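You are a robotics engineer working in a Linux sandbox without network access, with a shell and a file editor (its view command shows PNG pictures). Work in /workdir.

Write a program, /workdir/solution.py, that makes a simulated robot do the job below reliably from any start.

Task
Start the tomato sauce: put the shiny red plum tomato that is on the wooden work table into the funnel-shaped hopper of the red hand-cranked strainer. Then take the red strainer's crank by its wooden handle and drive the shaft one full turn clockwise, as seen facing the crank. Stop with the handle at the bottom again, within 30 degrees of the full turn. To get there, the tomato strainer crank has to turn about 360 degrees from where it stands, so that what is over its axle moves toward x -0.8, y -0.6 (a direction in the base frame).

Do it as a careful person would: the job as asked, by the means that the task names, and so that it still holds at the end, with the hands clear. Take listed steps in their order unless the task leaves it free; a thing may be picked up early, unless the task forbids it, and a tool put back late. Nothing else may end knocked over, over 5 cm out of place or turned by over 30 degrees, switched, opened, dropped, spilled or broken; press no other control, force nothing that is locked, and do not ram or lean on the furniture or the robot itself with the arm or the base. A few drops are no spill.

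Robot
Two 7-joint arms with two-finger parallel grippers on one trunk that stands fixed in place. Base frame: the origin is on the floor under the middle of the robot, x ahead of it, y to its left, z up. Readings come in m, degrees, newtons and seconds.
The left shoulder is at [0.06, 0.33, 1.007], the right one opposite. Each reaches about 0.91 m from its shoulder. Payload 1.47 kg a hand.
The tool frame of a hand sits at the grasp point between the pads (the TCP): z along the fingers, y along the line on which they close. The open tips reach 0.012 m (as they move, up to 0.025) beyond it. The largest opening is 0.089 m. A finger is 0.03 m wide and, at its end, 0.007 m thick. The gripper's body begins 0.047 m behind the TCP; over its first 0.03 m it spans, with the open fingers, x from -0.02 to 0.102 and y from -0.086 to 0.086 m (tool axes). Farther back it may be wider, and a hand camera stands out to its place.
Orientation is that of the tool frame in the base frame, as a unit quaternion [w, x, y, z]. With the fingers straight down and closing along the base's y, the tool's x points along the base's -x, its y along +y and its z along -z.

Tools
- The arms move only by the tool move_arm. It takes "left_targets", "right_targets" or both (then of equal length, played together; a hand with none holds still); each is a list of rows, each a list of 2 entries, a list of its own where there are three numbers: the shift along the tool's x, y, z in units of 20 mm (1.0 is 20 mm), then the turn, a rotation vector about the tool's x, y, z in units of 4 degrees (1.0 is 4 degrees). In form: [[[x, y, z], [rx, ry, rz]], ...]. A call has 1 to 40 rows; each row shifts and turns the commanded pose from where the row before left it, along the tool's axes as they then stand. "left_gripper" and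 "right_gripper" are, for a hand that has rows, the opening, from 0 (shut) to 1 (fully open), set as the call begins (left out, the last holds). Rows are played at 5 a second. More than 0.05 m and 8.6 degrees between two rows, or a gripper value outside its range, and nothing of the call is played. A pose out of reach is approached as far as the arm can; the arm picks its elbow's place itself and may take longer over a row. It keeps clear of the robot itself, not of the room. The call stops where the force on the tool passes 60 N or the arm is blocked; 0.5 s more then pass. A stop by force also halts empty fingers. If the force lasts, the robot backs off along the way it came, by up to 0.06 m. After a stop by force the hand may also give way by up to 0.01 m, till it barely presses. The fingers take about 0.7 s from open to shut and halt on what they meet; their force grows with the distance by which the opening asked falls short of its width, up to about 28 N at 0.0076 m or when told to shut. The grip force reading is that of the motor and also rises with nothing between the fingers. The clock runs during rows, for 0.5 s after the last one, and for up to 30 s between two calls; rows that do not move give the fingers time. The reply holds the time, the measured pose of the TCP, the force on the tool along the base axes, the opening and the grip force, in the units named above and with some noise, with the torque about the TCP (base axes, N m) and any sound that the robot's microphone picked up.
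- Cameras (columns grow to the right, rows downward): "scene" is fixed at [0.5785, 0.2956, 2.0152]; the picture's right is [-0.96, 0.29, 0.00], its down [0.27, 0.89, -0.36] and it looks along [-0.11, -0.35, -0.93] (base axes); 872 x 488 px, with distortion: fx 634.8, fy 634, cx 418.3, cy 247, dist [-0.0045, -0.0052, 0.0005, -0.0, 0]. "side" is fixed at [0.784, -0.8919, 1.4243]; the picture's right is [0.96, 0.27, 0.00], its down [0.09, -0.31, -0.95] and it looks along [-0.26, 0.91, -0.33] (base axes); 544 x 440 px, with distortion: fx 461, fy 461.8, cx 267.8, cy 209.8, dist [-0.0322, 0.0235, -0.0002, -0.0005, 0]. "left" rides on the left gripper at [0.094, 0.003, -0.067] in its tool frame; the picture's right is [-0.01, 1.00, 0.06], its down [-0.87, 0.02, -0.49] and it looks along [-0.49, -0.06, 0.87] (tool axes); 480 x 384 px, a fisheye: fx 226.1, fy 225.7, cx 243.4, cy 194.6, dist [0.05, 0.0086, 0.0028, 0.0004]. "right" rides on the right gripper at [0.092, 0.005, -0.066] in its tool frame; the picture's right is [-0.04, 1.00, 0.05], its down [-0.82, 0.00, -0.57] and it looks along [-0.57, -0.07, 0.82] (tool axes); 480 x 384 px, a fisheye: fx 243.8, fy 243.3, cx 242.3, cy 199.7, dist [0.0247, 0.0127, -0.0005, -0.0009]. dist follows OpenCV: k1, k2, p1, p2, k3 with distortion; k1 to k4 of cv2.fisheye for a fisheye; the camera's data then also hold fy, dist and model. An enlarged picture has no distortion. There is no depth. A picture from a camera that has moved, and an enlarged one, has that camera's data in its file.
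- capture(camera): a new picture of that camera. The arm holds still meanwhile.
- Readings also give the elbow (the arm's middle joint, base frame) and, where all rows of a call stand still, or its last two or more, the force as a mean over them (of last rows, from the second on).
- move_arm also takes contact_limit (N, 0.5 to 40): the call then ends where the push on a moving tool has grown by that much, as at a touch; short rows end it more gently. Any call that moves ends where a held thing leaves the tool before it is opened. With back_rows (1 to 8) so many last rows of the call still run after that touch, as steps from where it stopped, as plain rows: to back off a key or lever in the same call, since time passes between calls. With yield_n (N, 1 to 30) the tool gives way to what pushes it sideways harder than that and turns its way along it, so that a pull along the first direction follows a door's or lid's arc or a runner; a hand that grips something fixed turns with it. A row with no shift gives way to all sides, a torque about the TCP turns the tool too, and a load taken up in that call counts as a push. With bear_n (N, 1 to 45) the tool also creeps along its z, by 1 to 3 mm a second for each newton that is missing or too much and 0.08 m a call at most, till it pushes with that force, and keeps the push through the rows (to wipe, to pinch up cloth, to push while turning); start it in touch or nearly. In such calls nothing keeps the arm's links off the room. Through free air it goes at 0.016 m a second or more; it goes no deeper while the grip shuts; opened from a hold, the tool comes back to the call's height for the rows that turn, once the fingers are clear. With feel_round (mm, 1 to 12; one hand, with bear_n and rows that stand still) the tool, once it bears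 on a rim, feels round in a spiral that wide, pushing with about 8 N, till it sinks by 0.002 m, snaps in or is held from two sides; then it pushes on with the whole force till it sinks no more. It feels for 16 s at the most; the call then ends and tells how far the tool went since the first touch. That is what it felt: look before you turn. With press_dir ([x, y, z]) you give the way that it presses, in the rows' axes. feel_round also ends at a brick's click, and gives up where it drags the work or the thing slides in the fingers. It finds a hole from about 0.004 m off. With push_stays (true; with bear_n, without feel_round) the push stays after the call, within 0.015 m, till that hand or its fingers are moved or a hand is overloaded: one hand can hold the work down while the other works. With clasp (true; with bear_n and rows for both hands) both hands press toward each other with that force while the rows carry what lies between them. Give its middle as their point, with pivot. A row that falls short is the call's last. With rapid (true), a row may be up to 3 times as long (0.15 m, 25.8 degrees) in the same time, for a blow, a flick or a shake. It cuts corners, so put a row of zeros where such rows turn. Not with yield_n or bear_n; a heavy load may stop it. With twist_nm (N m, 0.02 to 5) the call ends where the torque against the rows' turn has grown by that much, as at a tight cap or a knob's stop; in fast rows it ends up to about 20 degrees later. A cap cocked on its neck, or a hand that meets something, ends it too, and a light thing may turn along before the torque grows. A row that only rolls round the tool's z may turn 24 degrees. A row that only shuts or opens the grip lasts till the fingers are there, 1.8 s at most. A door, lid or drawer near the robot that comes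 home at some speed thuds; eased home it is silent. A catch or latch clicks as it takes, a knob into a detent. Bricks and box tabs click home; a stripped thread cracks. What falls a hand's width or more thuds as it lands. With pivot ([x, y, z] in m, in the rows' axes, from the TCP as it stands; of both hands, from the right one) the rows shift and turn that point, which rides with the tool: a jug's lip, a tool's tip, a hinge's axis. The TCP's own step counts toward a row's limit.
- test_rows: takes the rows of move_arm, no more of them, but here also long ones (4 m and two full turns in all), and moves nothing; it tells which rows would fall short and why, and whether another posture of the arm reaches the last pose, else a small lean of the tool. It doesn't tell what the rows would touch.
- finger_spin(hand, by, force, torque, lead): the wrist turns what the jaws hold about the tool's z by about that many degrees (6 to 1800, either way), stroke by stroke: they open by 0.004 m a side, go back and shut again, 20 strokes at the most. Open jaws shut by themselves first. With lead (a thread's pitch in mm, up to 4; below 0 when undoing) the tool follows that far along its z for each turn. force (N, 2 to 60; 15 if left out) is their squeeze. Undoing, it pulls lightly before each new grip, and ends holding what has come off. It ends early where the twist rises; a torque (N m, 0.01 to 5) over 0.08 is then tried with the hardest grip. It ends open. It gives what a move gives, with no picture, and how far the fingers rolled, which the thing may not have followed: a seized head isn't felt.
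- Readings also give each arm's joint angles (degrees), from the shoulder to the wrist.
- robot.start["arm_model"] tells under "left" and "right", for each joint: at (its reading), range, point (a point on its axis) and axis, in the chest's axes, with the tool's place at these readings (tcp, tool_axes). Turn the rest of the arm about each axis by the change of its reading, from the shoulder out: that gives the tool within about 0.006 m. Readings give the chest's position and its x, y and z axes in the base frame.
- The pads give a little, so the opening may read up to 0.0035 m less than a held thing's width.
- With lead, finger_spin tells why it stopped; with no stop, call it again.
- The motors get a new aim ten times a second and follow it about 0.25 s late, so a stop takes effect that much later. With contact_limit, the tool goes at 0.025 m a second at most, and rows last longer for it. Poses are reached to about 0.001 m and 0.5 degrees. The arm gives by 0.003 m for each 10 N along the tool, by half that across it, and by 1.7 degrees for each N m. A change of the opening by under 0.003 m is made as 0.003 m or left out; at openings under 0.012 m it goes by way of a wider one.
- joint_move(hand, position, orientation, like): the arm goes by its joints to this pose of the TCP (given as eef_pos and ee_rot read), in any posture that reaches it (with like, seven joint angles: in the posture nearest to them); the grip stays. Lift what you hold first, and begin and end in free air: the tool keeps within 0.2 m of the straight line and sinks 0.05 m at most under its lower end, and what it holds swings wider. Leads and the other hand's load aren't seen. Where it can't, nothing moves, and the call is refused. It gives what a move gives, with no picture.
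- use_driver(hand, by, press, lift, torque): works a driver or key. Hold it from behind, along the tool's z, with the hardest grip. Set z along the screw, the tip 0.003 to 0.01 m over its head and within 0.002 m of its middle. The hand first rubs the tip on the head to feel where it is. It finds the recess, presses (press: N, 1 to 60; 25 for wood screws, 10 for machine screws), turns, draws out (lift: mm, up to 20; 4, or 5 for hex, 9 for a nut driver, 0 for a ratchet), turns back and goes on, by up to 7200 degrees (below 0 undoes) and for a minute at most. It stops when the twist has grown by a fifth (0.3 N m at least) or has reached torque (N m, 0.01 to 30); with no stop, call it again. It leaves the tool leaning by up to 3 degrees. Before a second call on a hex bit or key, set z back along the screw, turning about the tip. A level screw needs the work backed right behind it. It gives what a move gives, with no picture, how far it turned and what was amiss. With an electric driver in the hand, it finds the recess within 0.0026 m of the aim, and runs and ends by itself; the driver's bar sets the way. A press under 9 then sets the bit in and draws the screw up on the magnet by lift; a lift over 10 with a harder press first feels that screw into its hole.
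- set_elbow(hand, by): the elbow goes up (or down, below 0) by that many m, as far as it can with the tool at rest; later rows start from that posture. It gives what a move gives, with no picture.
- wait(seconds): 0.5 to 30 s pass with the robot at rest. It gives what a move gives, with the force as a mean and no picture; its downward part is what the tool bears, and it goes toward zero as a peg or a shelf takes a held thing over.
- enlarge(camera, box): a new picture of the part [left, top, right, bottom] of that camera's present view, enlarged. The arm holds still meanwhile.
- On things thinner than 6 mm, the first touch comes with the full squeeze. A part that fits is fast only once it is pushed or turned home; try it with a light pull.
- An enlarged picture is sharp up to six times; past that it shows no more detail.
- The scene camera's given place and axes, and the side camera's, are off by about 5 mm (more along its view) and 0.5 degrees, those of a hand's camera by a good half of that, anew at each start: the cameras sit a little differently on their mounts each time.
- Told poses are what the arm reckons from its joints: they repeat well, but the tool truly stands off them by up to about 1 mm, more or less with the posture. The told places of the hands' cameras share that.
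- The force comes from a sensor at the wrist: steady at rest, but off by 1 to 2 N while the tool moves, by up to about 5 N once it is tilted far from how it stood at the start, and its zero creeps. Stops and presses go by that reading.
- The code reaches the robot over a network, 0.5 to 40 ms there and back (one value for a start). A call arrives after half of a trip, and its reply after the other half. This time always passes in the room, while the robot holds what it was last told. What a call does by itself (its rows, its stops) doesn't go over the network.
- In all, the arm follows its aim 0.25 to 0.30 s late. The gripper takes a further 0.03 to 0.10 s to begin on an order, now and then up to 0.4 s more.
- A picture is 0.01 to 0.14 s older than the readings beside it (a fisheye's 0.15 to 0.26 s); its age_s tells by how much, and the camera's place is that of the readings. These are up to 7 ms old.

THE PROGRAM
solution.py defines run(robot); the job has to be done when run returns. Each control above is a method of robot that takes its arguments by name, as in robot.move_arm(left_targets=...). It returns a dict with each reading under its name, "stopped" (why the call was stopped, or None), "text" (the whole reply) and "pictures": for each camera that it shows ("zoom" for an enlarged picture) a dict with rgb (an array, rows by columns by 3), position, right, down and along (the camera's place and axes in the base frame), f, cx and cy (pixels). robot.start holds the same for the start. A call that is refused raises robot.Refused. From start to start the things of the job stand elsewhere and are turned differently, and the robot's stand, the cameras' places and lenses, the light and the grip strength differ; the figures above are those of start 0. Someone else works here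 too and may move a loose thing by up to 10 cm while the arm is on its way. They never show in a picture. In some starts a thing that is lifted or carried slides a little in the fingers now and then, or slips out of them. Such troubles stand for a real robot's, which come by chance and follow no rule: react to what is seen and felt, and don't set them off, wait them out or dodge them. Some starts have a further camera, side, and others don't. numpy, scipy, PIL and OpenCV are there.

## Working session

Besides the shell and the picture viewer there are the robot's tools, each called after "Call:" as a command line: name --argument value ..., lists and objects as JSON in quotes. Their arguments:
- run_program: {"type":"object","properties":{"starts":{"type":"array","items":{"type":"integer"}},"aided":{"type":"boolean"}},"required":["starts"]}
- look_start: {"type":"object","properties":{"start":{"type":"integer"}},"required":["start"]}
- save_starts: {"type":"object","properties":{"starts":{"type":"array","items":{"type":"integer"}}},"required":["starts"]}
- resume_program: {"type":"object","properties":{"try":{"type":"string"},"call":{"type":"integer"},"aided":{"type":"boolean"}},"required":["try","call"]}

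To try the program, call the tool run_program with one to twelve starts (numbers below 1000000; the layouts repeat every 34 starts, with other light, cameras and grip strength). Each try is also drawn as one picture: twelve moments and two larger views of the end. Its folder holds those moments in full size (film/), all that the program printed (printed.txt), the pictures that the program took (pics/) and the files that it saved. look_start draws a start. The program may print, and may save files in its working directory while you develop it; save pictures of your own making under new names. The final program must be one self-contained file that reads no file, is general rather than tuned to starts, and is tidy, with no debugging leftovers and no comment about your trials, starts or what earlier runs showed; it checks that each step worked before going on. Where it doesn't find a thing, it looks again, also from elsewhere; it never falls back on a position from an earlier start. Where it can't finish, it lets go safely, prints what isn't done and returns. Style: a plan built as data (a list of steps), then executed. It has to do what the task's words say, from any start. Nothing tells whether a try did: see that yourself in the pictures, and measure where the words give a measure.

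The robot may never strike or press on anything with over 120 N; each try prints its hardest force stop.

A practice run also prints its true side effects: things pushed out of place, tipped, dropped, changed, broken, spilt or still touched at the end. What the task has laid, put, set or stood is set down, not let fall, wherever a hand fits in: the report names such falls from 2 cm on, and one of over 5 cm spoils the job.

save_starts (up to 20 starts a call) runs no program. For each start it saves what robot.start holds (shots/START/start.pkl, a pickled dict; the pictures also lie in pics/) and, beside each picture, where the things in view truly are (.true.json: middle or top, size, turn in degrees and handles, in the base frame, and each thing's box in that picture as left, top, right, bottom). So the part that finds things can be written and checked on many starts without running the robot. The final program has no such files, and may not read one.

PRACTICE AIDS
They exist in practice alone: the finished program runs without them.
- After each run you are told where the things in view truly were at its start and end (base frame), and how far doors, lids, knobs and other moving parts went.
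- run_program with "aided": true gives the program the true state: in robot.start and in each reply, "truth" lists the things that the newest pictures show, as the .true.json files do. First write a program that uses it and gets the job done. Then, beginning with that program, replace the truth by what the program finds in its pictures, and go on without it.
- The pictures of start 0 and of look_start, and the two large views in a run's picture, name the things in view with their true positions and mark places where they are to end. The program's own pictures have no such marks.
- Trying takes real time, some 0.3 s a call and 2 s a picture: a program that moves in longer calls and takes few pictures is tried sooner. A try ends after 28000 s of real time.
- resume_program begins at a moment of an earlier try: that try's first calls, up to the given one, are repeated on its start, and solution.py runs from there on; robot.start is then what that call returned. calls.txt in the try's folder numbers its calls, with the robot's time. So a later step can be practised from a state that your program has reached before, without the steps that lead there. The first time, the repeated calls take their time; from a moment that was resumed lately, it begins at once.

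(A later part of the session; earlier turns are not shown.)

```bash
cd /workdir && cat src/p3.py src/p4.py
```

```text
# ---------------------------------------------------------------- loose things on the table

TOMATO_RADIUS, TOMATO_HALF_LENGTH = 0.020, 0.0275
TRAY_FLOOR, TRAY_HEIGHT, TRAY_WALL = 0.003, 0.035, 0.004
BOWL_RADIUS, BOWL_HEIGHT = 0.103, 0.094
TALLEST = 0.46
EGG = rings(0, *[(TOMATO_HALF_LENGTH * np.cos(a), TOMATO_RADIUS * np.sin(a)) for a in np.linspace(0, np.pi, 17)])


def tomato_body(state):
    """state: middle (3), yaw and pitch of the long axis, size."""
    return state[:3] + state[5] * EGG @ (turn(UP, state[3]) @ turn(EY, state[4])).T


def tray_body(state):
    """The space within the tray's walls. state: middle of its underside (3), yaw, half length, half width."""
    corners = grid([-state[4], state[4]], [-state[5], state[5]], [0, TRAY_HEIGHT])
    return state[:3] + corners @ turn(UP, state[3]).T


def bowl_body(state):
    """state: middle of the foot (3), size."""
    return state[:3] + state[3] * rings(2, (0, 0.05), (0.045, 0.088), (BOWL_HEIGHT, BOWL_RADIUS), count=36)


def fit_body(body, guess, play, views, tint, tolerances):
    """Fit a convex body to the edges of a colour; gives its state and the share of its outline found."""
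    guess, play = np.array(guess, float), np.array(play)
    state = guess
    for tolerance in tolerances:
        planes, offsets, shown = [], [], 0
        for view in views:
            pixels, normals = view.rim(outline(body(state), view.eye, 0.003))
            span = max(2.0, tolerance * view.pixels_per_metre(state[:3]))
            target, found = view.edges(pixels, normals, span, tint(view))
            rays = view.rays(target)
            plane = unit(np.cross(rays, view.rays(target + normals[:, ::-1] * [1, -1])) + 1e-12)[found]
            planes.append(plane)
            offsets.append(plane @ view.eye)
            shown += np.sum(view.sample(view.free, pixels) > 0.9)
        planes, offsets = np.vstack(planes), np.concatenate(offsets)

        def misfit(x):
            off = ((planes @ body(x).T).max(1) - offsets) / (0.3 * tolerance)
            return np.r_[(x - guess) / play, 0.6 * np.sign(off) * np.sqrt(np.log1p(off ** 2))]

        state = least_squares(misfit, state, x_scale=play, max_nfev=10).x
    return state, len(planes) / max(shown, 30)


def patches(mask, least=25):
    """Pixel lists of the connected patches of a mask, with their holes filled."""
    labels, count = ndimage.label(ndimage.binary_fill_holes(ndimage.binary_opening(mask)))
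    sizes = np.bincount(labels.ravel())
    return [np.argwhere(labels == i)[:, ::-1].astype(float) for i in range(1, count + 1) if sizes[i] >= least]


def tomato_guesses(view, strainer):
    """Red patches of a tomato's size, shape and isolation, as (score, state)."""
    height = strainer.table + TRAY_FLOOR + TOMATO_RADIUS
    red = (view.red > 0.33) & ~view.cover(strainer.bodies()[:len(RED_PARTS)], 2)
    guesses = []
    for pixels in patches(red):
        middle = view.at_height(pixels.mean(0), height)
        spread = np.linalg.eigvalsh(np.cov((view.rays(pixels) * norm(middle - view.eye)).T))
        narrow, long = 2 * np.sqrt(np.abs(spread[1:]))
        if not (0.012 < narrow < 0.029 and 0.018 < long < 0.04) or norm(middle - strainer.hopper) > 0.95:
            continue
        around = view.project(middle + rings(2, (0, 0.042), (0, 0.052)))
        score = (min(np.median(view.sample(view.red, pixels)), 0.9)
                 + view.sample(view.red < -0.25, around).mean() - 3 * view.sample(red, around).mean())
        axis = np.linalg.eigh(np.cov(view.at_height(pixels, height)[:, :2].T))[1][:, 1]
        if score > 0.45 and strainer.local(middle)[0] > -0.03:
            guesses.append((score, np.r_[middle, np.arctan2(axis[1], axis[0]), 0, 1]))
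    return guesses


def fit_tomato(guess, views):
    """The tomato's state, or None if the pictures don't bear the guess out."""
    play = [0.02, 0.02, 0.001 if len(views) == 1 else 0.008, 1, 0.2, 0.06]
    state, share = fit_body(tomato_body, guess, play, views, lambda view: view.red - 0.15, (0.012, 0.006, 0.003))
    return state if share > 0.6 and 0.8 < state[5] < 1.25 else None


def find_tray(view, table, near):
    """The green tray close to a point, or None."""
    trays = []
    for pixels in patches(view.red < -0.25, 100):
        foot, rim = (cv2.convexHull(np.float32(view.at_height(pixels, table + z)[:, :2])) for z in (0, TRAY_HEIGHT))
        area, common = cv2.intersectConvexConvex(foot, rim)
        middle, size, angle = cv2.minAreaRect(common if area > 0 else rim)
        if 0.065 < min(size) and max(size) < 0.28 and norm(middle - near[:2]) < 0.25:
            guess = np.r_[middle, table, angle * DEG, np.array(size) / 2]
            trays.append(fit_body(tray_body, guess, [0.02, 0.02, 1e-4, 0.2, 0.01, 0.01], [view],
                                  lambda view: -view.red, (0.015, 0.008, 0.004)))
    return max(trays, key=lambda tray: tray[1])[0] if trays else None


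def find_bowl(views, strainer):
    """The yellow bowl near the strainer's outlet, or None."""
    feet = strainer.world(grid(np.arange(0.15, 0.48, 0.01), np.arange(-0.2, 0.2, 0.01), [-AXLE_HEIGHT]))
    score = 0
    for view in views:
        usable = view.free & (np.abs(view.red) < 0.25) & ~view.cover(strainer.bodies())
        inner, outer = (view.project(feet[:, None] + rings(2, (BOWL_HEIGHT, k * BOWL_RADIUS))) for k in (0.85, 1.15))
        step = np.clip(view.sample(view.yellow, inner) - view.sample(np.maximum(view.yellow, 0.6), outer), -0.5, 0.5)
        score = score + np.sum(step * view.sample(usable, inner), 1)
    state, share = fit_body(bowl_body, np.r_[feet[np.argmax(score)], 1], [0.02, 0.02, 1e-4, 0.06], views,
                            lambda view: view.yellow * (np.abs(view.red) < 0.3) - 0.5, (0.02, 0.01, 0.005))
    return state if share > 0.2 else None


def find_posts(views, strainer, known):
    """Tops of whatever else stands tall on the table.

    Each spot of the table counts as taken up to the height at which some camera sees bare wood past it.
    The highest camera tells where the table ends.
    """
    along, across = np.arange(0, 0.9, 0.02), np.arange(-0.5, 1.0, 0.02)
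    heights = np.arange(0, TALLEST, 0.02)
    points = strainer.world(grid(along, across, heights - AXLE_HEIGHT)).reshape(len(along), len(across), -1, 3)
    bare, seen = np.zeros(points.shape[:3], bool), np.zeros(points.shape[:2], bool)
    for view in sorted(views, key=lambda view: view.eye[2]):
        red, green, blue = np.moveaxis(view.rgb, -1, 0)
        wood = view.free & (np.abs(view.red) < 0.2) & (green > 1.25 * blue + 8) & (red > 0.3 * np.percentile(red, 95))
        inland = view.sample(cv2.distanceTransform(np.uint8(wood), cv2.DIST_L2, 5), view.project(points))
        bare |= inland > 0.014 * view.pixels_per_metre(points)
        shown = view.sample(view.free & ~view.cover(known), view.project(points[..., 0, :])) > 0.9
        seen |= shown
    for axis, inside in ((0, np.argmin(np.abs(across - 0.15))), (1, len(along) // 3)):
        table = ((inland[..., 0] > 0) & shown).sum(axis) + 1 > 0.25 * shown.sum(axis)
        table[:inside] |= axis == 1
        stretches = ndimage.label(table)[0]
        seen &= np.expand_dims(ndimage.binary_erosion(stretches == stretches[inside], iterations=2, border_value=1), axis)
    taken = np.logical_and.accumulate(~bare, -1)
    tops = (points[..., 0, :] + 0.02 * taken.sum(-1)[..., None] * UP)[seen & taken[..., 4]]
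    return apart_from(tops, known)


def apart_from(tops, bodies):
    """The tops that don't belong to these bodies."""
    for body in bodies:
        hull = cv2.convexHull(np.float32(body[:, :2]))
        tops = tops[[cv2.pointPolygonTest(hull, tuple(top[:2]), True) < -0.05 for top in tops]]
    return tops


# ---------------------------------------------------------------- planning

DOWNWARD = np.diag([1.0, -1.0, -1.0])
FINGER_ROOM = 0.018
OVER_TOMATO, OVER_ROLL, OVER_HOPPER, OFF_HANDLE = 0.09, 0.05, 0.115, 0.11
ROLL_STROKE, LONGEST_STROKE = 0.04, 65 * DEG
MAST = np.array([[-0.06, 0, z, 0.045] for z in np.arange(0.8, 1.55, 0.07)] + [[-0.04, 0, 1.62, 0.12]])


def box_distance(points, low, high):
    out = np.maximum(np.asarray(low) - points, points - np.asarray(high))
    return norm(np.maximum(out, 0)) + np.minimum(out.max(-1), 0)


def corner_distance(aside, above):
    return np.hypot(np.maximum(aside, 0), np.maximum(above, 0)) + np.minimum(np.maximum(aside, above), 0)


def shortfall(value, wanted):
    """A cost that is zero from the wanted value up, and one at zero."""
    return np.maximum(0, 1 - value / wanted) ** 2


class Room:
    """What stands around the arms; a vessel that holds the tomato is open, any other is solid."""

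    def __init__(self, strainer, posts, tray=None, bowl=None, tomato=None):
        self.strainer, self.tray, self.bowl = strainer, tray, bowl
        self.floor = strainer.table + TRAY_FLOOR if tomato is None else tomato[2] - TOMATO_RADIUS * tomato[5]
        self.in_tray = tomato is not None and tray is not None and self.outside_tray(tomato[:3]) < 0
        self.in_bowl = tomato is not None and bowl is not None and norm(tomato[:2] - bowl[:2]) < 0.07
        self.corner = np.array([-0.6, -1.4, strainer.table])
        free = np.ones((100, 140, 40), bool)
        for i, j, k in np.int32(np.round((posts - self.corner) / 0.02)):
            if 0 <= i < 100 and 0 <= j < 140:
                free[i, j, :k + 1] = False
        free[0, 0, 0] = False
        self.post_distance = 0.02 * ndimage.distance_transform_edt(free)

    def outside_tray(self, points):
        flat = ((points - self.tray[:3]) @ turn(UP, self.tray[3]))[..., :2]
        return box_distance(flat, -self.tray[4:], self.tray[4:])

    def way_off_wall(self, tomato):
        """The direction in which the tomato rolls away from the tray's wall, and the gap beside it."""
        across = heading(tomato[3] + np.pi / 2)
        if not self.in_tray:
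            return across, np.inf
        sides = tomato[:3] + np.outer([-1, 1], TOMATO_RADIUS * tomato[5] * across)
        gaps = -self.outside_tray(sides)
        inward = unit((self.tray[:3] - tomato[:3]) * [1, 1, 0])
        return unit(across * np.sign(gaps[1] - gaps[0]) + inward), gaps.min()

    def outside_funnel(self, local):
        wall = np.interp(local[..., 2], [NECK_TOP, HOPPER_TOP], [NECK_RADIUS, RIM_RADIUS])
        return norm(local[..., :2] - [HOPPER_AT, 0]) - wall

    def distance(self, points, handle=True):
        """Distance from the table, the strainer with the disc that its lever sweeps, the tray and the bowl."""
        local = self.strainer.local(points)
        height = points[..., 2] - self.floor + TRAY_FLOOR
        off_shaft = norm(local[..., 1:])
        parts = [height - TRAY_FLOOR,
                 corner_distance(self.outside_funnel(local), np.abs(local[..., 2] - 0.066) - 0.035),
                 corner_distance(off_shaft - 0.035, np.abs(local[..., 0] - 0.11) - 0.11),
                 corner_distance(off_shaft - CRANK_RADIUS - 0.01, np.abs(local[..., 0] + 0.008) - 0.008),
                 box_distance(local, [0.19, -0.043, -0.05], [0.32, 0.043, 0.025]),
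                 box_distance(local, [0.03, -0.018, -1], [0.085, 0.018, 0])]
        if handle:
            turned = self.strainer.local(points, self.strainer.crank) + CRANK_RADIUS * UP
            parts.append(box_distance(turned, [-0.087, -0.013, -0.013], [0, 0.013, 0.013]))
        if self.tray is not None:
            aside = self.outside_tray(points)
            aside = np.maximum(-aside, aside - 0.02) if self.in_tray else aside - TRAY_WALL
            parts.append(corner_distance(aside, height - TRAY_HEIGHT))
        if self.bowl is not None:
            wall = self.bowl[3] * np.interp(height, [0, 0.045, BOWL_HEIGHT], [0.055, 0.088, BOWL_RADIUS])
            aside = norm(points[..., :2] - self.bowl[:2]) - wall
            aside = np.maximum(-aside - 0.004, aside - 0.02) if self.in_bowl else aside
            parts.append(corner_distance(aside, height - BOWL_HEIGHT * self.bowl[3]))
        return np.min(parts, 0)

    def from_posts(self, points):
        cells = np.moveaxis((points - self.corner) / 0.02, -1, 0)
        return ndimage.map_coordinates(self.post_distance, cells, order=1, mode="nearest")


class Planner:
    """Chooses grips and paths for one arm by trying many in the arm's model."""

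    def __init__(self, arm, joints, room, other_balls=MAST):
        self.arm, self.joints, self.room, self.other_balls = arm, joints, room, other_balls
        self.strainer = room.strainer

    def cost(self, track, wanted=0.03, fingers=True, handle=True):
        """The cost of joint paths, by their clearances and joint reserves; infinite if one collides."""
        pos, rot = self.arm.pose(track)
        links = self.arm.body(track)
        balls = np.concatenate([links, hand_balls(pos, rot)], -2)[..., 3:, :]
        radii = np.r_[self.arm.radii, HAND_BALLS[:, 3]][3:]
        split = len(radii) - len(HAND_BALLS)
        clear = (self.room.distance(balls, handle) - radii).min(-2)
        of_arm, of_hand = clear[..., :split].min(-1), clear[..., split + (0 if fingers else 5):].min(-1)
        of_robot = np.min([(norm(balls - ball[:3]) - ball[3] - radii).min((-1, -2)) for ball in self.other_balls]
                          + [(norm(balls[..., split - 4:, :] - links[..., i, None, :]) - self.arm.radii[i]
                              - radii[split - 4:]).min((-1, -2)) for i in range(9)], 0)
        of_posts = (self.room.from_posts(balls) - radii).min(-1)
        slack = self.arm.slack(track).min(-1)
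        cost = (4 * shortfall(of_arm, 0.06) + 2 * shortfall(of_hand, wanted) + 3 * shortfall(of_robot, 0.06)
                + shortfall(of_posts, 0.04).max(-1) + 2 * shortfall(of_posts, 0.04).mean(-1)
                + 2 * shortfall(slack, 20 * DEG))
        return np.where((of_arm > 0.01) & (of_hand > 0.002) & (of_robot > 0.01), cost, np.inf)

    def path_cost(self, q, path, **options):
        """The cost of following tool paths from the postures q, and the postures at their ends."""
        track, kept = self.arm.follow(q, *path)
        jerky = np.abs(np.diff(track, axis=-2)).max((-1, -2), initial=0) / (40 * DEG)
        cost = self.cost(track, **options) + jerky ** 2
        return np.where(kept & (self.arm.slack(track).min(-1) > DEG), cost, np.inf), track[..., -1, :]

    def route(self, goal):
        """Postures to pass on the way to the goal posture, or None."""
        spread = np.linspace(0, 0.7, 240)[:, None] * np.random.default_rng(0).normal(size=(240, 7))
        vias = np.clip((self.joints + goal) / 2 + spread, self.arm.low + 0.1, self.arm.high - 0.1)
        shares = np.linspace(0, 1, 11)[1:, None]
        track = np.concatenate([self.joints + shares * (vias[:, None] - self.joints),
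                                vias[:, None] + shares * (goal - vias[:, None])], 1)
        cost = self.cost(track, wanted=0.07) + 0.4 * norm(spread)
        cost[0] -= 0.3
        if not np.isfinite(cost.min()):
            return None
        return [vias[np.argmin(cost)], goal] if np.argmin(cost) else [goal]

    def grips(self, tomato):
        """Poses that take the tomato: positions, rotations, widths between the pads, costs."""
        yaws = [yaw for yaw in range(-180, 180, 12) if abs(np.sin(yaw * DEG)) < 0.88]
        yaw, pitch, roll = DEG * grid(yaws, np.arange(-32, 70, 8), [-10, 0, 10]).T
        rot = turn(UP, tomato[3] + yaw) @ turn(EX, roll) @ turn(EY, -pitch) @ DOWNWARD
        width = 2 * tomato[5] * np.hypot(TOMATO_RADIUS * np.cos(yaw), TOMATO_HALF_LENGTH * np.sin(yaw))
        shapes = {w: np.vstack(hand_parts(min(w + FINGER_ROOM, WIDEST))) for w in set(width)}
        shape = np.array([shapes[w] for w in width]) @ inverse(rot)
        pos = tomato[:3] - 0.009 * rot[..., 2]
        lowest = pos[:, 2] + shape[..., 2].min(1) + 0.003 * rot[:, 2, 2]
        lift = np.maximum(0, self.room.floor + 0.005 - lowest)
        aside = np.linspace(-0.006, 0.006, 5)[:, None]
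        pos = pos + lift[:, None] * UP + aside[..., None] * rot[..., 1]
        clear = np.min([self.room.distance((pos + back * way_out(rot))[..., None, :] + shape).min(-1)
                        for back in (0, 0.01, 0.02, 0.04)], 0)
        squeeze = 0.7 * shortfall(clear, 0.005) + 0.2 * (aside / 0.006) ** 2
        best = np.argmin(squeeze, 0), np.arange(len(rot))
        cost = (1.2 * np.sin(yaw) ** 2 + np.where(pitch < 0.3, 1.5, 0.5) * (pitch - 0.3) ** 2 + 6 * roll ** 2
                + (lift * rot[:, 2, 2] / 0.009) ** 2 + squeeze[best])
        good = (clear[best] > -0.006) & (lift < 0.01)
        return pos[best][good], rot[good], width[good], cost[good]

    def drops(self):
        """Poses that hold the tomato on the hopper's floor: positions, rotations, costs."""
        bearing = np.arctan2(*(self.strainer.hopper - self.arm.shoulder)[1::-1])
        lean, yaw = DEG * grid([0, 6, 12, 18, 24, 30], np.arange(-180, 180, 30)).T
        rot = turn(UP, bearing) @ turn(EY, -lean) @ turn(UP, yaw) @ DOWNWARD
        pos = self.strainer.hopper + 0.026 * UP - 0.011 * rot[..., 2] + 0.016 * np.sin(lean)[:, None] * heading(bearing)
        local = self.strainer.local(pos[:, None] + np.vstack(hand_parts(0.048)) @ inverse(rot))
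        clear = corner_distance(-self.room.outside_funnel(local) - 0.002, local[..., 2] - HOPPER_TOP).min(1)
        good = clear > -0.003
        return pos[good], rot[good], (2 * lean ** 2 + 0.5 * shortfall(clear, 0.006))[good]

    def carry(self, q):
        """The best way from the posture q, the tomato in hand, into the hopper, or None."""
        here = self.arm.pose(q)
        pos, rot, cost = self.drops()
        handy = np.argsort(cost + 0.3 * norm(to_rotvec(here[1].T @ rot)) ** 2)[:30]
        index, ahead, inward = grid(handy, [0.1, 0.3], [0, 0.07, 0.15]).T
        pos, rot, cost = (values[np.int32(index)] for values in (pos, rot, cost))
        over = pos + OVER_HOPPER * UP
        high = here[0] + ahead[:, None] * (over - here[0]) + inward[:, None] * unit(self.arm.shoulder - here[0])
        high[:, 2] = over[:, 2] - 0.01
        twist = to_rotvec(here[1].T @ rot)
        poses = [here, (high, here[1] @ from_rotvec(0.3 * twist)), (over, rot)]
        on_way, q_over = self.path_cost(np.tile(q, (len(pos), 1)), blend(poses, (5, 7)))
        way_in, _ = self.path_cost(q_over, blend([(over, rot), (pos + 0.085 * UP, rot)], (2,)), wanted=0.002)
        cost = cost + on_way + 0.3 * way_in + inward + 0.1 * norm(twist)
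        i = np.argmin(cost)
        if np.isfinite(cost[i]):
            path = [(high[i], poses[1][1][i]), (over[i], rot[i])]
            track, _ = self.arm.follow(q, *blend([here, *path, (pos[i], rot[i])], (3, 5, 2)))
            return dict(cost=cost[i], path=path, drop=(pos[i], rot[i]), track=track)
        return None

    def roll(self, tomato, way):
        """The best path on which the shut fingertips roll the tomato along a direction, or None."""
        yaw, pitch = DEG * grid(np.arange(-180, 180, 15), np.arange(0, 70, 8)).T
        rot = turn(UP, tomato[3] + yaw) @ turn(EY, -pitch) @ DOWNWARD
        edge = apply(rot, np.outer(pitch > 0, -0.013 * EX) + 0.024 * UP)
        touch = tomato[:3] + TOMATO_RADIUS * tomato[5] * UP - 0.007 * way - edge
        index, q = self.arm.postures(touch + OVER_ROLL * way_out(rot), rot, self.joints)
        if not len(index):
            return None
        touch, rot = touch[index], rot[index]
        stops = [touch + OVER_ROLL * way_out(rot), touch - 0.004 * UP, touch + ROLL_STROKE * way]
        cost, _ = self.path_cost(q, blend([(pos, rot) for pos in stops], (3, 2)), fingers=False, wanted=0.015)
        cost += 0.5 * np.sin(yaw[index]) ** 2 + 0.6 * norm(q - self.joints)
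        i = np.argmin(cost)
        return dict(posture=q[i], touch=(touch[i], rot[i])) if np.isfinite(cost[i]) else None

    def pick(self, tomato, reluctance):
        """The best grip on the tomato from which the hopper is reached, or None.

        reluctance is the cost of each radian that the joints have to go to get there.
        """
        pos, rot, width, cost = self.grips(tomato)
        if norm(tomato[:3] - self.arm.shoulder) > 0.92 or not len(pos):
            return None
        index, q = self.arm.postures(pos, rot, self.joints)
        if not len(index):
            return None
        cost = cost[index] + reluctance * norm(q - self.joints)
        order = np.argsort(cost + self.cost(q[:, None], fingers=False, wanted=0.015))[:120]
        index, q, cost = index[order], q[order], cost[order]
        pos, rot, width = pos[index], rot[index], width[index]
        lifting = blend([(pos, rot), (pos + OVER_TOMATO * way_out(rot), rot)], (5,))
        lift_cost, q_over = self.path_cost(q, lifting, fingers=False, wanted=0.015)
        cost, plans = cost + lift_cost, []
        for _ in range(12):
            i = np.argmin(cost)
            if cost[i] >= min([plan["cost"] - 0.6 for plan in plans], default=np.inf):
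                break
            carry = self.carry(q_over[i])
            if carry:
                plans.append(dict(carry, cost=cost[i] + carry["cost"], grip=(pos[i], rot[i]), width=width[i],
                                  posture=q_over[i]))
            cost[np.abs(q_over - q_over[i]).max(1) < 20 * DEG] = np.inf
        return min(plans, key=lambda plan: plan["cost"], default=None)

    def crank(self, begin, end):
        """The best grip on the handle with which the crank goes from one angle to the other, or None.

        The handle doesn't spin on its lever, so the hand turns along with it and takes a new grip after each stroke.
        """
        count = int(np.ceil(abs(end - begin) / LONGEST_STROKE))
        stroke = (end - begin) / count
        lean, roll, flip = DEG * grid([20, 30, 40, 55, 70], np.arange(-60, 61, 15), [0, 180]).T
        rot = self.strainer.axes @ turn(EX, roll - stroke / 2) @ turn(EY, -lean) @ turn(UP, flip) @ DOWNWARD
        pos = self.strainer.handle(begin) - OFF_HANDLE * rot[..., 2]
        index, q = self.arm.postures(pos, rot, self.joints)
        if not len(index):
            return None
        poses = [(pos[index], rot[index])]
        for done, share in itertools.product(range(count), (0, 0.5, 1)):
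            poses.append((self.strainer.handle(begin + (done + share) * stroke),
                          turn(self.strainer.shaft, share * stroke) @ rot[index]))
        poses.append((poses[-1][0] - OFF_HANDLE * poses[-1][1][..., 2], poses[-1][1]))
        path = blend(poses, [3, 2, 2] * count + [3])
        cost, _ = self.path_cost(q, path, wanted=0.02, handle=False)
        cost += self.cost(q[:, None]) + 0.1 * norm(q - self.joints) + 0.2 * roll[index] ** 2
        i = np.argmin(cost)
        track, _ = self.arm.follow(q[i], path[0][i], path[1][i])
        return dict(cost=cost[i], posture=q[i], track=track[::3], strokes=count) if np.isfinite(cost[i]) else None


def way_out(rot):
    """The direction in which a hand leaves a thing that lies on the table."""
    return unit(2 * UP - rot[..., 2])
```

```bash
cd /workdir && cat src/p5.py src/p6.py
```

```text
# ---------------------------------------------------------------- the robot's controls

def other(hand):
    return HANDS[1 - HANDS.index(hand)]


class Job:
    """The robot's controls, and what is known about the work so far."""

    def __init__(self, robot):
        self.robot, self.readings = robot, robot.start
        self.arms = {hand: Arm(robot.start, hand) for hand in HANDS}
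        self.mounts = {camera: np.zeros(6) for camera in robot.start["pictures"]}
        self.views = [self.view(camera, data) for camera, data in robot.start["pictures"].items()]
        self.swings = itertools.cycle([50 * DEG, 0, 85 * DEG])
        self.strainer = self.tomato = self.tray = self.bowl = self.posts = None
        self.strainer_views, self.decoys = [], []
        self.hand = self.plan = self.crank_goal = None
        self.fingers = WIDEST
        self.trail, self.retreat = [], None

    def view(self, camera, data):
        return View(data, camera, self.mounts, self.arms, self.readings)

    def look(self, camera):
        return self.view(camera, self.robot.capture(camera=camera)["pictures"][camera])

    def look_around(self):
        """Pictures from all cameras, taken since the last motion."""
        self.views = self.views or [self.look(camera) for camera in self.mounts]
        return self.views

    def pose(self):
        return read_pose(self.readings, self.hand)

    def reading(self, name):
        return np.array(self.readings[f"{self.hand}_{name}"])

    def room(self, with_tray=True):
        return Room(self.strainer, self.posts, self.tray if with_tray else None, self.bowl, self.tomato)

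    def planner(self, hand, in_the_way=(), with_tray=True):
        return Planner(self.arms[hand], read_joints(self.readings, hand), self.room(with_tray),
                       np.vstack([MAST, *in_the_way]))

    def bulk(self, hand):
        return self.arms[hand].bulk(read_joints(self.readings, hand))

    def note(self, reply):
        """Keep the readings of a motion; tells whether it ran to its end."""
        self.readings, self.views = reply, []
        return not reply["stopped"]

    def move(self, *poses, step=0.025, origin=None, **options):
        """Take the working hand through poses; tells whether it got to the last without a stop."""
        poses = [origin or self.pose(), *poses]
        counts = [1 + int(max(norm(b[0] - a[0]) / step, norm(to_rotvec(a[1].T @ b[1])) / (7 * DEG)))
                  for a, b in zip(poses, poses[1:])]
        pos, rot = blend(poses[:1] + poses, [1] + counts)
        back = inverse(rot[:-1])
        rows = np.stack([apply(back, np.diff(pos, axis=0)) / 0.02, to_rotvec(back @ rot[1:]) / (4 * DEG)], 1)
        return all(self.note(self.robot.move_arm(**{self.hand + "_targets": part.tolist()}, **options))
                   for part in np.split(rows, range(40, len(rows), 40)))

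    def go(self, *poses, **options):
        """Like move, for ways that should be free."""
        if not self.move(*poses, **options):
            raise Failed(self.readings["stopped"])
        if norm(self.pose()[0] - poses[-1][0]) > 0.008:
            raise Failed("the hand fell short of its aim")

    def set_fingers(self, opening):
        """Gives the grip force."""
        self.fingers = float(np.clip(opening, 0, WIDEST))
        self.note(self.robot.move_arm(**{self.hand + "_targets": np.zeros((3, 2, 3)).tolist(),
                                         self.hand + "_gripper": self.fingers / WIDEST}))
        return self.reading("grip_force")

    def travel(self, hand, goal):
        """Bring an arm into a posture, round everything that is known to be in the way."""
        stops = self.planner(hand, self.bulk(other(hand))).route(goal) if self.strainer else [goal]
        if stops is None:
            raise Failed(f"there is no free way for the {hand} arm")
        for begin, end in zip([read_joints(self.readings, hand)] + stops, stops):
            for q in np.linspace(begin, end, 2 + int(np.abs(end - begin)[:6].max() / (60 * DEG)))[1:]:
                pos, rot = self.arms[hand].pose(q)
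                quaternion = np.roll(Rotation.from_matrix(rot).as_quat(), 1)
                if not self.note(self.robot.joint_move(hand=hand, position=pos.tolist(),
                                                       orientation=quaternion.tolist(), like=np.degrees(q).tolist())):
                    raise Failed(self.readings["stopped"])

    def park(self, hand, needed=(), wish=None):
        """Rest an arm up high, near a posture, clear of the balls that the other arm needs."""
        planner = self.planner(hand, [*needed, *self.bulk(other(hand))])
        pos, rot = planner.arm.pose(planner.arm.home)
        raised, _ = planner.arm.solve(planner.arm.home, pos + 0.08 * UP, rot)
        swings = np.outer(np.arange(-130, 131, 10) * DEG, np.eye(7)[0])
        rests = np.vstack([planner.joints, planner.arm.home + swings, raised + swings])
        detour = norm(rests - (planner.joints if wish is None else wish))
        best = rests[np.argmin(planner.cost(rests[:, None], wanted=0.1) + 0.3 * detour)]
        if norm(best - planner.joints) > 3 * DEG:
            self.travel(hand, best)

    def swing_aside(self):
        """Move both arms, so that their cameras see from elsewhere and they hide something else."""
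        swing = next(self.swings)
        for side, (hand, arm) in zip((1, -1), self.arms.items()):
            self.travel(hand, arm.solve(arm.home + side * swing * np.sign(arm.axes[0, 2]) * np.eye(7)[0],
                                        arm.shoulder + turn(UP, side * swing) @ (arm.tcp - arm.shoulder) + 0.1 * UP,
                                        turn(UP, side * swing) @ arm.tool)[0])

    def engage(self, plans):
        """Take the cheapest of the hands' plans and bring that arm to where it begins."""
        self.hand = min(filter(plans.get, HANDS), key=lambda hand: plans[hand]["cost"])
        self.plan = plans[self.hand]
        self.park(other(self.hand), self.arms[self.hand].bulk(self.plan["track"]) + [0, 0, 0, 0.02])
        self.travel(self.hand, self.plan["posture"])

    def let_go(self):
        """Put the tomato back if it is in the hand, then open the fingers and draw them clear."""
        trail, retreat, self.trail, self.retreat = self.trail, self.retreat, [], None
        if trail and self.reading("grip_force") > TOUCH_FORCE:
            self.move(*trail[:0:-1])
            self.move(trail[0], contact_limit=3)
        elif trail:
            return
        if retreat:
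            opening, shift = retreat
            self.set_fingers(opening)
            pos, rot = self.pose()
            self.move((pos + shift, rot), step=0.015)


# ---------------------------------------------------------------- looking for things

def find_strainer(job):
    views, fits = job.look_around(), []
    for guess in search_strainer(views)[:5]:
        job.mounts.update({camera: np.zeros(6) for camera in job.mounts})
        strainer, _ = fit_strainer(guess, views, (0.025, 0.015, 0.009))
        strainer, counts = fit_strainer(strainer.turned(find_crank(strainer, views) or 0.0), views, (0.005, 0.003))
        shown, matched = counts.sum(0)
        fits.append((matched / max(shown, 150), strainer, dict(job.mounts)))
        if fits[-1][0] > 0.75:
            break
    share, strainer, mounts = max(fits, key=lambda fit: fit[0], default=(0, None, None))
    if share < 0.58:
        job.swing_aside()
        raise Failed("the strainer is not in the pictures")
    job.mounts.update(mounts)
    job.strainer, job.strainer_views = strainer, list(views)
    from_above = [view for view in views if view.camera != "side"]
    job.bowl = find_bowl(from_above, strainer)
    job.posts = find_posts(from_above, strainer, strainer.bodies() + ([] if job.bowl is None else [bowl_body(job.bowl)]))


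def refit_strainer(job, view):
    """Improve the strainer's pose with a close picture of it."""
    views = job.strainer_views + [view]
    strainer, counts = fit_strainer(job.strainer, views, (0.008, 0.005, 0.003))
    shown, matched = counts[-1]
    if matched < max(20, 0.4 * shown) or norm(strainer.hub - job.strainer.hub) > 0.02:
        raise Failed("the close picture doesn't show the strainer where it was expected")
    job.strainer, job.strainer_views = strainer, views


def spot_tomato(job, views):
    """The likeliest tomato in the pictures and the view that shows it, or two Nones."""
    guesses = [(score - 0.5 * any(norm(state[:3] - decoy) < 0.03 for decoy in job.decoys), state, view)
               for view in views for score, state in tomato_guesses(view, job.strainer)]
    guesses.sort(key=lambda guess: -guess[0] - unit(guess[2].eye - guess[1][:3])[2])
    for score, state, view in guesses:
        tomato = fit_tomato(state, [view]) if score > 0.45 else None
        if tomato is not None:
            job.decoys += [rival[:3] for _, rival, _ in guesses if norm(rival[:3] - tomato[:3]) > 0.15]
            return tomato, view
    return None, None


def find_tomato(job):
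    job.tomato, view = spot_tomato(job, job.look_around())
    if job.tomato is None:
        job.swing_aside()
        raise Failed("the tomato is not in the pictures")
    job.tray = find_tray(view, job.strainer.table, job.tomato)


def measure_tomato(job):
    """Place the tomato and its tray from two close pictures, taken a hand's width apart."""
    pos, rot = job.pose()
    first = job.look(job.hand)
    tomato, _ = spot_tomato(job, [first])
    if tomato is None:
        job.decoys.append(job.tomato[:3])
        raise Failed("the hand's camera shows no tomato here")
    if norm(tomato[:3] - pos) > 0.22:
        raise Failed("the tomato lies elsewhere now")
    job.go((pos + 0.06 * unit((job.arms[job.hand].shoulder - pos) * [1, 1, 0]) + 0.03 * UP, rot))
    second = job.look(job.hand)
    tomato = fit_tomato(tomato, [first, second])
    if tomato is None or tomato[2] < job.strainer.table + 0.01:
        raise Failed("the two pictures don't agree on the tomato")
    job.tomato = tomato
    steepest = max(first, second, key=lambda view: unit(view.eye - tomato[:3])[2])
    job.tray = find_tray(steepest, job.room().floor - TRAY_FLOOR, tomato)


def check_tomato_unmoved(job):
    tomato = fit_tomato(job.tomato, [job.look(job.hand)])
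    if tomato is None or norm(tomato[:3] - job.tomato[:3]) > 0.006:
        raise Failed("the tomato is no longer where it was measured")


# ---------------------------------------------------------------- handling the tomato

TOUCH_FORCE, HOLD_FORCE, TOMATO_STIFFNESS = 1.2, 5.5, 2000
FINGER_STEP, FINGER_GAP = 0.0031, 0.010


def reach_tomato(job):
    plans = {hand: job.planner(hand, with_tray=False).pick(job.tomato, 0.1) for hand in HANDS}
    if not any(plans.values()):
        raise Failed("the tomato is out of both arms' reach")
    job.engage(plans)
    if job.reading("opening") < 0.07:
        job.set_fingers(WIDEST)


def free_tomato(job):
    """Roll the tomato off the tray's wall if no finger fits between them."""
    way, gap = job.room().way_off_wall(job.tomato)
    plan = gap < FINGER_GAP and job.planner(job.hand, job.bulk(other(job.hand))).roll(job.tomato, way)
    if not plan:
        return
    touch, rot = plan["touch"]
    job.travel(job.hand, plan["posture"])
    check_tomato_unmoved(job)
    job.set_fingers(0)
    job.retreat = 0, OVER_ROLL * way_out(rot)
    job.go((touch + 0.012 * UP, rot), step=0.01, contact_limit=3)
    if job.move((touch - 0.006 * UP, rot), step=0.001, contact_limit=1.5):
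        raise Failed("the fingertips didn't meet the tomato")
    job.move((job.pose()[0] + ROLL_STROKE * way, rot), step=0.002, bear_n=2, press_dir=(-UP @ rot).tolist())
    job.go((job.pose()[0] + 0.015 * UP, rot), (touch + OVER_ROLL * way_out(rot) + 0.02 * way, rot), step=0.015)
    job.retreat = None
    job.set_fingers(WIDEST)
    measure_tomato(job)


def squeeze_tomato(job):
    """Close the fingers in small steps until they hold the tomato with a gentle force."""
    force = job.reading("grip_force")
    while force < 0.7 * HOLD_FORCE:
        if job.fingers < 0.028:
            raise Failed("the tomato is not between the fingers")
        opening = job.fingers - FINGER_STEP
        if force > TOUCH_FORCE:
            # The gripper makes no smaller step than FINGER_STEP, so a fine one goes by way of a wider opening.
            opening = job.fingers - (HOLD_FORCE - force) / TOMATO_STIFFNESS
            job.set_fingers(job.fingers + FINGER_STEP)
        force = job.set_fingers(opening)


def grip_tomato(job):
    plan = job.planner(job.hand).pick(job.tomato, 0.6)
    if not plan:
        raise Failed("no grip on the tomato is in reach")
    job.engage({job.hand: plan})
    (pos, rot), opening = plan["grip"], plan["width"] + FINGER_ROOM
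    job.set_fingers(opening)
    job.retreat = opening, OVER_TOMATO * way_out(rot)
    job.go((pos + 0.05 * way_out(rot), rot), step=0.015)
    check_tomato_unmoved(job)
    if not job.move((pos, rot), step=0.003, contact_limit=3):
        if norm(job.pose()[0] - pos) > 0.004:
            raise Failed("a finger met something on the way down")
        job.go((job.pose()[0] + 0.003 * UP, rot))
    job.set_fingers(plan["width"] + FINGER_STEP)
    squeeze_tomato(job)


def check_held(job):
    if job.reading("grip_force") < 0.4 * HOLD_FORCE and job.set_fingers(job.fingers - FINGER_STEP) < TOUCH_FORCE:
        raise Failed("the tomato has left the fingers")


def carry_tomato(job):
    pos, rot = job.pose()
    job.trail = [(pos, rot)]
    for pose in [(pos + OVER_TOMATO * way_out(rot), rot), *job.plan["path"]]:
        job.go(pose, step=0.02)
        job.trail.append(pose)
        check_held(job)


def set_tomato_down(job):
    view = job.look(job.hand)
    pos, rot = job.pose()
    view.free &= ~view.cover([pos + 0.012 * rot[:, 2] + 0.036 * unit(EGG)])
    planned = job.strainer.hopper
    refit_strainer(job, view)
    pos, rot = job.plan["drop"]
    pos = pos + job.strainer.hopper - planned
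    job.go((pos + 0.085 * UP, rot), (pos + 0.04 * UP, rot), step=0.012)
    check_held(job)
    job.move((pos - 0.012 * UP, rot), step=0.002, contact_limit=3)
    if job.pose()[0][2] > pos[2] + 0.02:
        raise Failed("something stopped the hand above the hopper's floor")
    job.trail, job.retreat = [], (job.reading("opening") + 0.007, OVER_HOPPER * UP)
    job.let_go()


def check_hopper(job):
    job.set_fingers(WIDEST)
    job.look(job.hand)
    job.tomato = None


# ---------------------------------------------------------------- working the crank

HANDLE_OPENING = 0.055


def reach_handle(job):
    if job.crank_goal is None:
        job.crank_goal = np.clip(job.strainer.crank, -10 * DEG, 10 * DEG) + 362 * DEG
    plans = {hand: job.planner(hand).crank(job.strainer.crank, job.crank_goal) for hand in HANDS}
    if not any(plans.values()):
        raise Failed("neither arm can follow the handle round")
    job.engage(plans)


def grip_handle(job):
    job.set_fingers(HANDLE_OPENING)
    refit_strainer(job, job.look(job.hand))
    handle, rot = job.strainer.handle(job.strainer.crank), job.pose()[1]
    job.go((handle - 0.045 * rot[:, 2], rot), step=0.015)
    job.retreat = HANDLE_OPENING, -OFF_HANDLE * rot[:, 2]
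    job.go((handle, rot), step=0.005, contact_limit=5)
    job.set_fingers(0)
    check_handle_held(job)


def check_handle_held(job):
    if abs(job.reading("opening") - HANDLE_WIDTH) > 0.007:
        raise Failed("the handle is not between the fingers")


def turn_crank(job):
    aim, rot = job.pose()
    offset = aim - job.strainer.handle(job.strainer.crank)
    while abs(job.crank_goal - job.strainer.crank) > DEG:
        left = job.crank_goal - job.strainer.crank
        angles = job.strainer.crank + np.linspace(0, left / np.ceil(abs(left) / (48 * DEG)), 10)[1:]
        points = job.strainer.handle(angles) + offset
        job.go(*[(point, rot) for point in points], origin=(aim, rot))
        check_handle_held(job)
        job.strainer, aim = job.strainer.turned(angles[-1]), points[-1]


def release_handle(job):
    job.let_go()
    print(find_crank(job.strainer, job.look_around()))


def clear_hands(job):
    job.park(job.hand, wish=job.arms[job.hand].home)


# ---------------------------------------------------------------- the plan

# Each step: its name, its function, and the step to go back to if it fails.
PLAN = [
    ("find the strainer", find_strainer, find_strainer),
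    ("find the tomato", find_tomato, find_tomato),
    ("reach over the tomato", reach_tomato, find_tomato),
    ("measure the tomato", measure_tomato, find_tomato),
    ("make room for the fingers", free_tomato, find_tomato),
    ("grip the tomato", grip_tomato, find_tomato),
    ("carry the tomato to the hopper", carry_tomato, find_tomato),
    ("set the tomato down in the hopper", set_tomato_down, find_tomato),
    ("see the tomato lie in the hopper", check_hopper, find_tomato),
    ("reach for the handle", reach_handle, reach_handle),
    ("grip the handle", grip_handle, reach_handle),
    ("turn the crank once", turn_crank, reach_handle),
    ("leave the handle at the bottom", release_handle, reach_handle),
    ("take the hands away", clear_hands, clear_hands),
]
TRIES = 4


def run(robot):
    job = Job(robot)
    names, actions, fallbacks = zip(*PLAN)
    failures, at = [0] * len(PLAN), 0
    while at < len(PLAN):
        try:
            actions[at](job)
            at += 1
        except (Failed, robot.Refused) as why:
            print(f"Could not {names[at]}: {why}")
            job.let_go()
            failures[at] += 1
            if failures[at] == TRIES:
                print("Not done: " + "; ".join(names[at:]) + ".")
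                return
            at = actions.index(fallbacks[at])
    print("The tomato is in the hopper and the crank has made one full turn.")
```

```bash
cd /workdir && cat mk.sh probe1.py probe2.py ed.py tr.py dev.py; ls; ls runs
```

```text
cd /workdir; cat src/p*.py probe1.py probe2.py > solution.py; python -c "import solution"
import pickle, time, builtins
def print(*a):
    with open('trace.txt','a') as f: builtins.print(*a,file=f)
    if not str(a[0]).startswith(('   #','>>','<<')): builtins.print(*a)
class Spy:
    def __init__(s,r): s.r=r; s.start=r.start; s.Refused=r.Refused; s.n=0; s.last=r.start; s.shots=[]; s.truth=r.start.get('truth')
    def __getattr__(s,name):
        def call(**k):
            s.n+=1
            try: r=getattr(s.r,name)(**k)
            except s.r.Refused as e: print('   #',s.n,name,'REFUSED',e); raise
            h=k.get('hand') or ('left' if 'left_targets' in k else 'right')
            if name in('capture','enlarge'):
                s.truth=r.get('truth'); s.shots.append((s.n,k['camera'],list(r['pictures'].values())[0],{a:b for a,b in s.last.items() if a!='pictures'},s.truth))
                print('   #',s.n,name,k['camera'],[{a:t[a] for a in('centre','yaw','tilt','now') if a in t} for t in s.truth or [] if t['name'] in('plum tomato','tomato strainer crank','tomato dish')] or '')
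            elif h+'_eef_pos' in r:
                s.last=r
                print('   #',s.n,name[:5],h[0],r['t'],r[h+'_eef_pos'],'F',r[h+'_ft_force'],'o',r[h+'_opening'],r[h+'_grip_force'],'q',[int(x) for x in r[h+'_joint angles']],{a:round(b*(WIDEST if 'grip' in a else 1),4) for a,b in k.items() if isinstance(b,(int,float))} or '',(r['stopped'] or '')[:110])
            else: print('   #',s.n,name,r['text'][:200])
            return r
        return call
_run=run;_init=Job.__init__;JOB=[]
def __i(s,r): _init(s,r);JOB.append(s)
Job.__init__=__i
def _wrap(f):
    def g(job):
        t=time.process_time();print('>>',f.__name__)
        f(job);n=f.__name__;o=''
        if n in('find_strainer','set_tomato_down','grip_handle','see_crank'): o=job.strainer.state
        if n in('find_tomato','measure_tomato','free_tomato') and job.tomato is not None: o=(job.tomato,job.tray,'gap %.4f'%job.room().way_off_wall(job.tomato)[1])
        if n in('reach_tomato','grip_tomato'): R=job.plan['grip'][1];o='cost %.2f tilt %d off %d width %.4f local %s'%(job.plan['cost'],np.arccos(-R[2,2])/DEG,np.arcsin(abs(R[:,1]@heading(job.tomato[3])))/DEG,job.plan['width'],(job.tomato[:3]-job.plan['grip'][0])@R)
        if n=='reach_handle': o='cost %.2f'%job.plan['cost']
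        print('<< %.1fs'%(time.process_time()-t),o)
    return g
_w={f:_wrap(f) for _,f,_ in PLAN};PLAN=[(n,_w[f],_w[b]) for n,f,b in PLAN]
def run(robot):
    np.set_printoptions(suppress=True,linewidth=200,precision=4)
    robot=Spy(robot)
    try: _run(robot)
    finally:
        job=JOB[-1]
        pickle.dump(dict(start=robot.start,shots=robot.shots,S=job.strainer and job.strainer.state,mounts=job.mounts),open('log.pkl','wb'))
def sub(f,*pairs):
    p=open(f).read()
    for a,b in pairs:
        assert p.count(a)==1,(f,a,p.count(a)); p=p.replace(a,b)
    open(f,'w').write(p)
def between(f,a,b,new):
    p=open(f).read();i=p.index(a);j=p.index(b,i) if b else len(p)
    open(f,'w').write(p[:i]+new+p[j:])
import sys,re
t=open(sys.argv[1]+'/trace.txt').read().split('\n')
a=sys.argv[2] if len(sys.argv)>2 else ''
n=int(sys.argv[3]) if len(sys.argv)>3 else 999
i=[k for k,l in enumerate(t) if a in l][int(sys.argv[4]) if len(sys.argv)>4 else 0]
for l in t[i:i+n]:
    l=re.sub(r"stopped in row (\d+) \(\w+ hand\): the force on the tool changed.*",r"TOUCH\1",l)
    l=re.sub(r"[',\[\]{}:]|array|centre|np.float64|\w+_gripper|contact_|move_ ","",l);l=re.sub(r"(?<![\d])0\.(\d)",r".\1",l)
    if not re.fullmatch(r"<< [\d.]+s\s*",l): print(' '.join(l.split())[:200])
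import glob,pickle,os,time,json
exec(''.join(open(f).read() for f in sorted(glob.glob('/workdir/src/p*.py'))))
from summ import truth
from mont import mont
ALL=sorted(int(x) for x in os.listdir('shots'))
def load(s,cams=('scene','left','right','side')):
    d=pickle.load(open(f'shots/{s}/start.pkl','rb'))
    arms={h:Arm(d,h) for h in HANDS};mounts={c:np.zeros(6) for c in d['pictures']}
    return d,arms,[View(d['pictures'][c],c,mounts,arms,d) for c in cams]
def true_strainer(s):
    T=truth(s%34);c=T['tomato strainer crank'];a=np.array(T['tomato strainer hopper']['top'])-c['handles'][0]
    a=unit(a*[1,1,0])+2*unit(np.array(c['axis']))
    return Strainer(np.r_[c['pivot'],np.arctan2(a[1],a[0]),0,1])
def draw(v,S,tol=0.003,size=440,half=0.2):
    c=v.project(S.world(np.array([.08,0,-.03])));h=half*v.pixels_per_metre(S.hub);k=size/2/h
    M=np.array([[k,0,size/2-k*c[0]],[0,k,size/2-k*c[1]]])
    im=v.rgb[...,::-1].copy();im[~v.free]=im[~v.free]*.6+[90,40,0]
    o=cv2.warpAffine(np.uint8(im.clip(0,255)),M,(size,size),flags=cv2.INTER_CUBIC)
    rows=S.match(v,tol)
    for r in rows:
        u=M@np.r_[v.project(S.world(r[:3],S.crank*r[3])),1]
        cv2.circle(o,tuple(np.int32(u.round())),1,(0,255,0) if r[8] else (255,0,255),-1)
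    return o
np.set_printoptions(suppress=True,linewidth=200,precision=4)
def loadrun(d):
    L=pickle.load(open(d+'/log.pkl','rb'));arms={h:Arm(L['start'],h) for h in HANDS}
    def view(i):
        n,cam,data,rd,tr=L['shots'][i];v=View(data,cam,L['mounts'],arms,rd);v.raw=data['rgb'];v.truth={t['name']:t for t in tr or []};v.n=n;v.readings=rd;return v
    return L,Strainer(L['S']),view
def crop(v,P,half,bodies=(),size=400,img=None):
    c=v.project(P);h=half*v.pixels_per_metre(P);k=size/2/h
    M=np.array([[k,0,size/2-k*c[0]],[0,k,size/2-k*c[1]]])
    o=cv2.warpAffine(np.uint8((v.rgb[...,::-1] if img is None else img).clip(0,255)),M,(size,size),flags=cv2.INTER_CUBIC)
    for b in bodies:
        for p in v.project(outline(b,v.eye,.004)): cv2.circle(o,tuple(np.int32((M@np.r_[p,1]).round())),1,(255,0,255),-1)
    return o
calib.py
dev.py
ed.py
fits.pkl
lib0.py
mk.sh
mont.py
pics
probe1.py
probe2.py
probe3.py
runs
shots
solution.py
src
start0
summ.py
t1.py
t10.py
t11.py
t12.py
t13.py
t2.py
t3.py
t4.py
t5.py
t6.py
t7.py
t8.py
t9.py
tr.py
003_start0
004_start0
005_start0
008_start19
008_start29
008_start33
008_start6
009_start0
009_start19
009_start29
009_start33
010_start19
```

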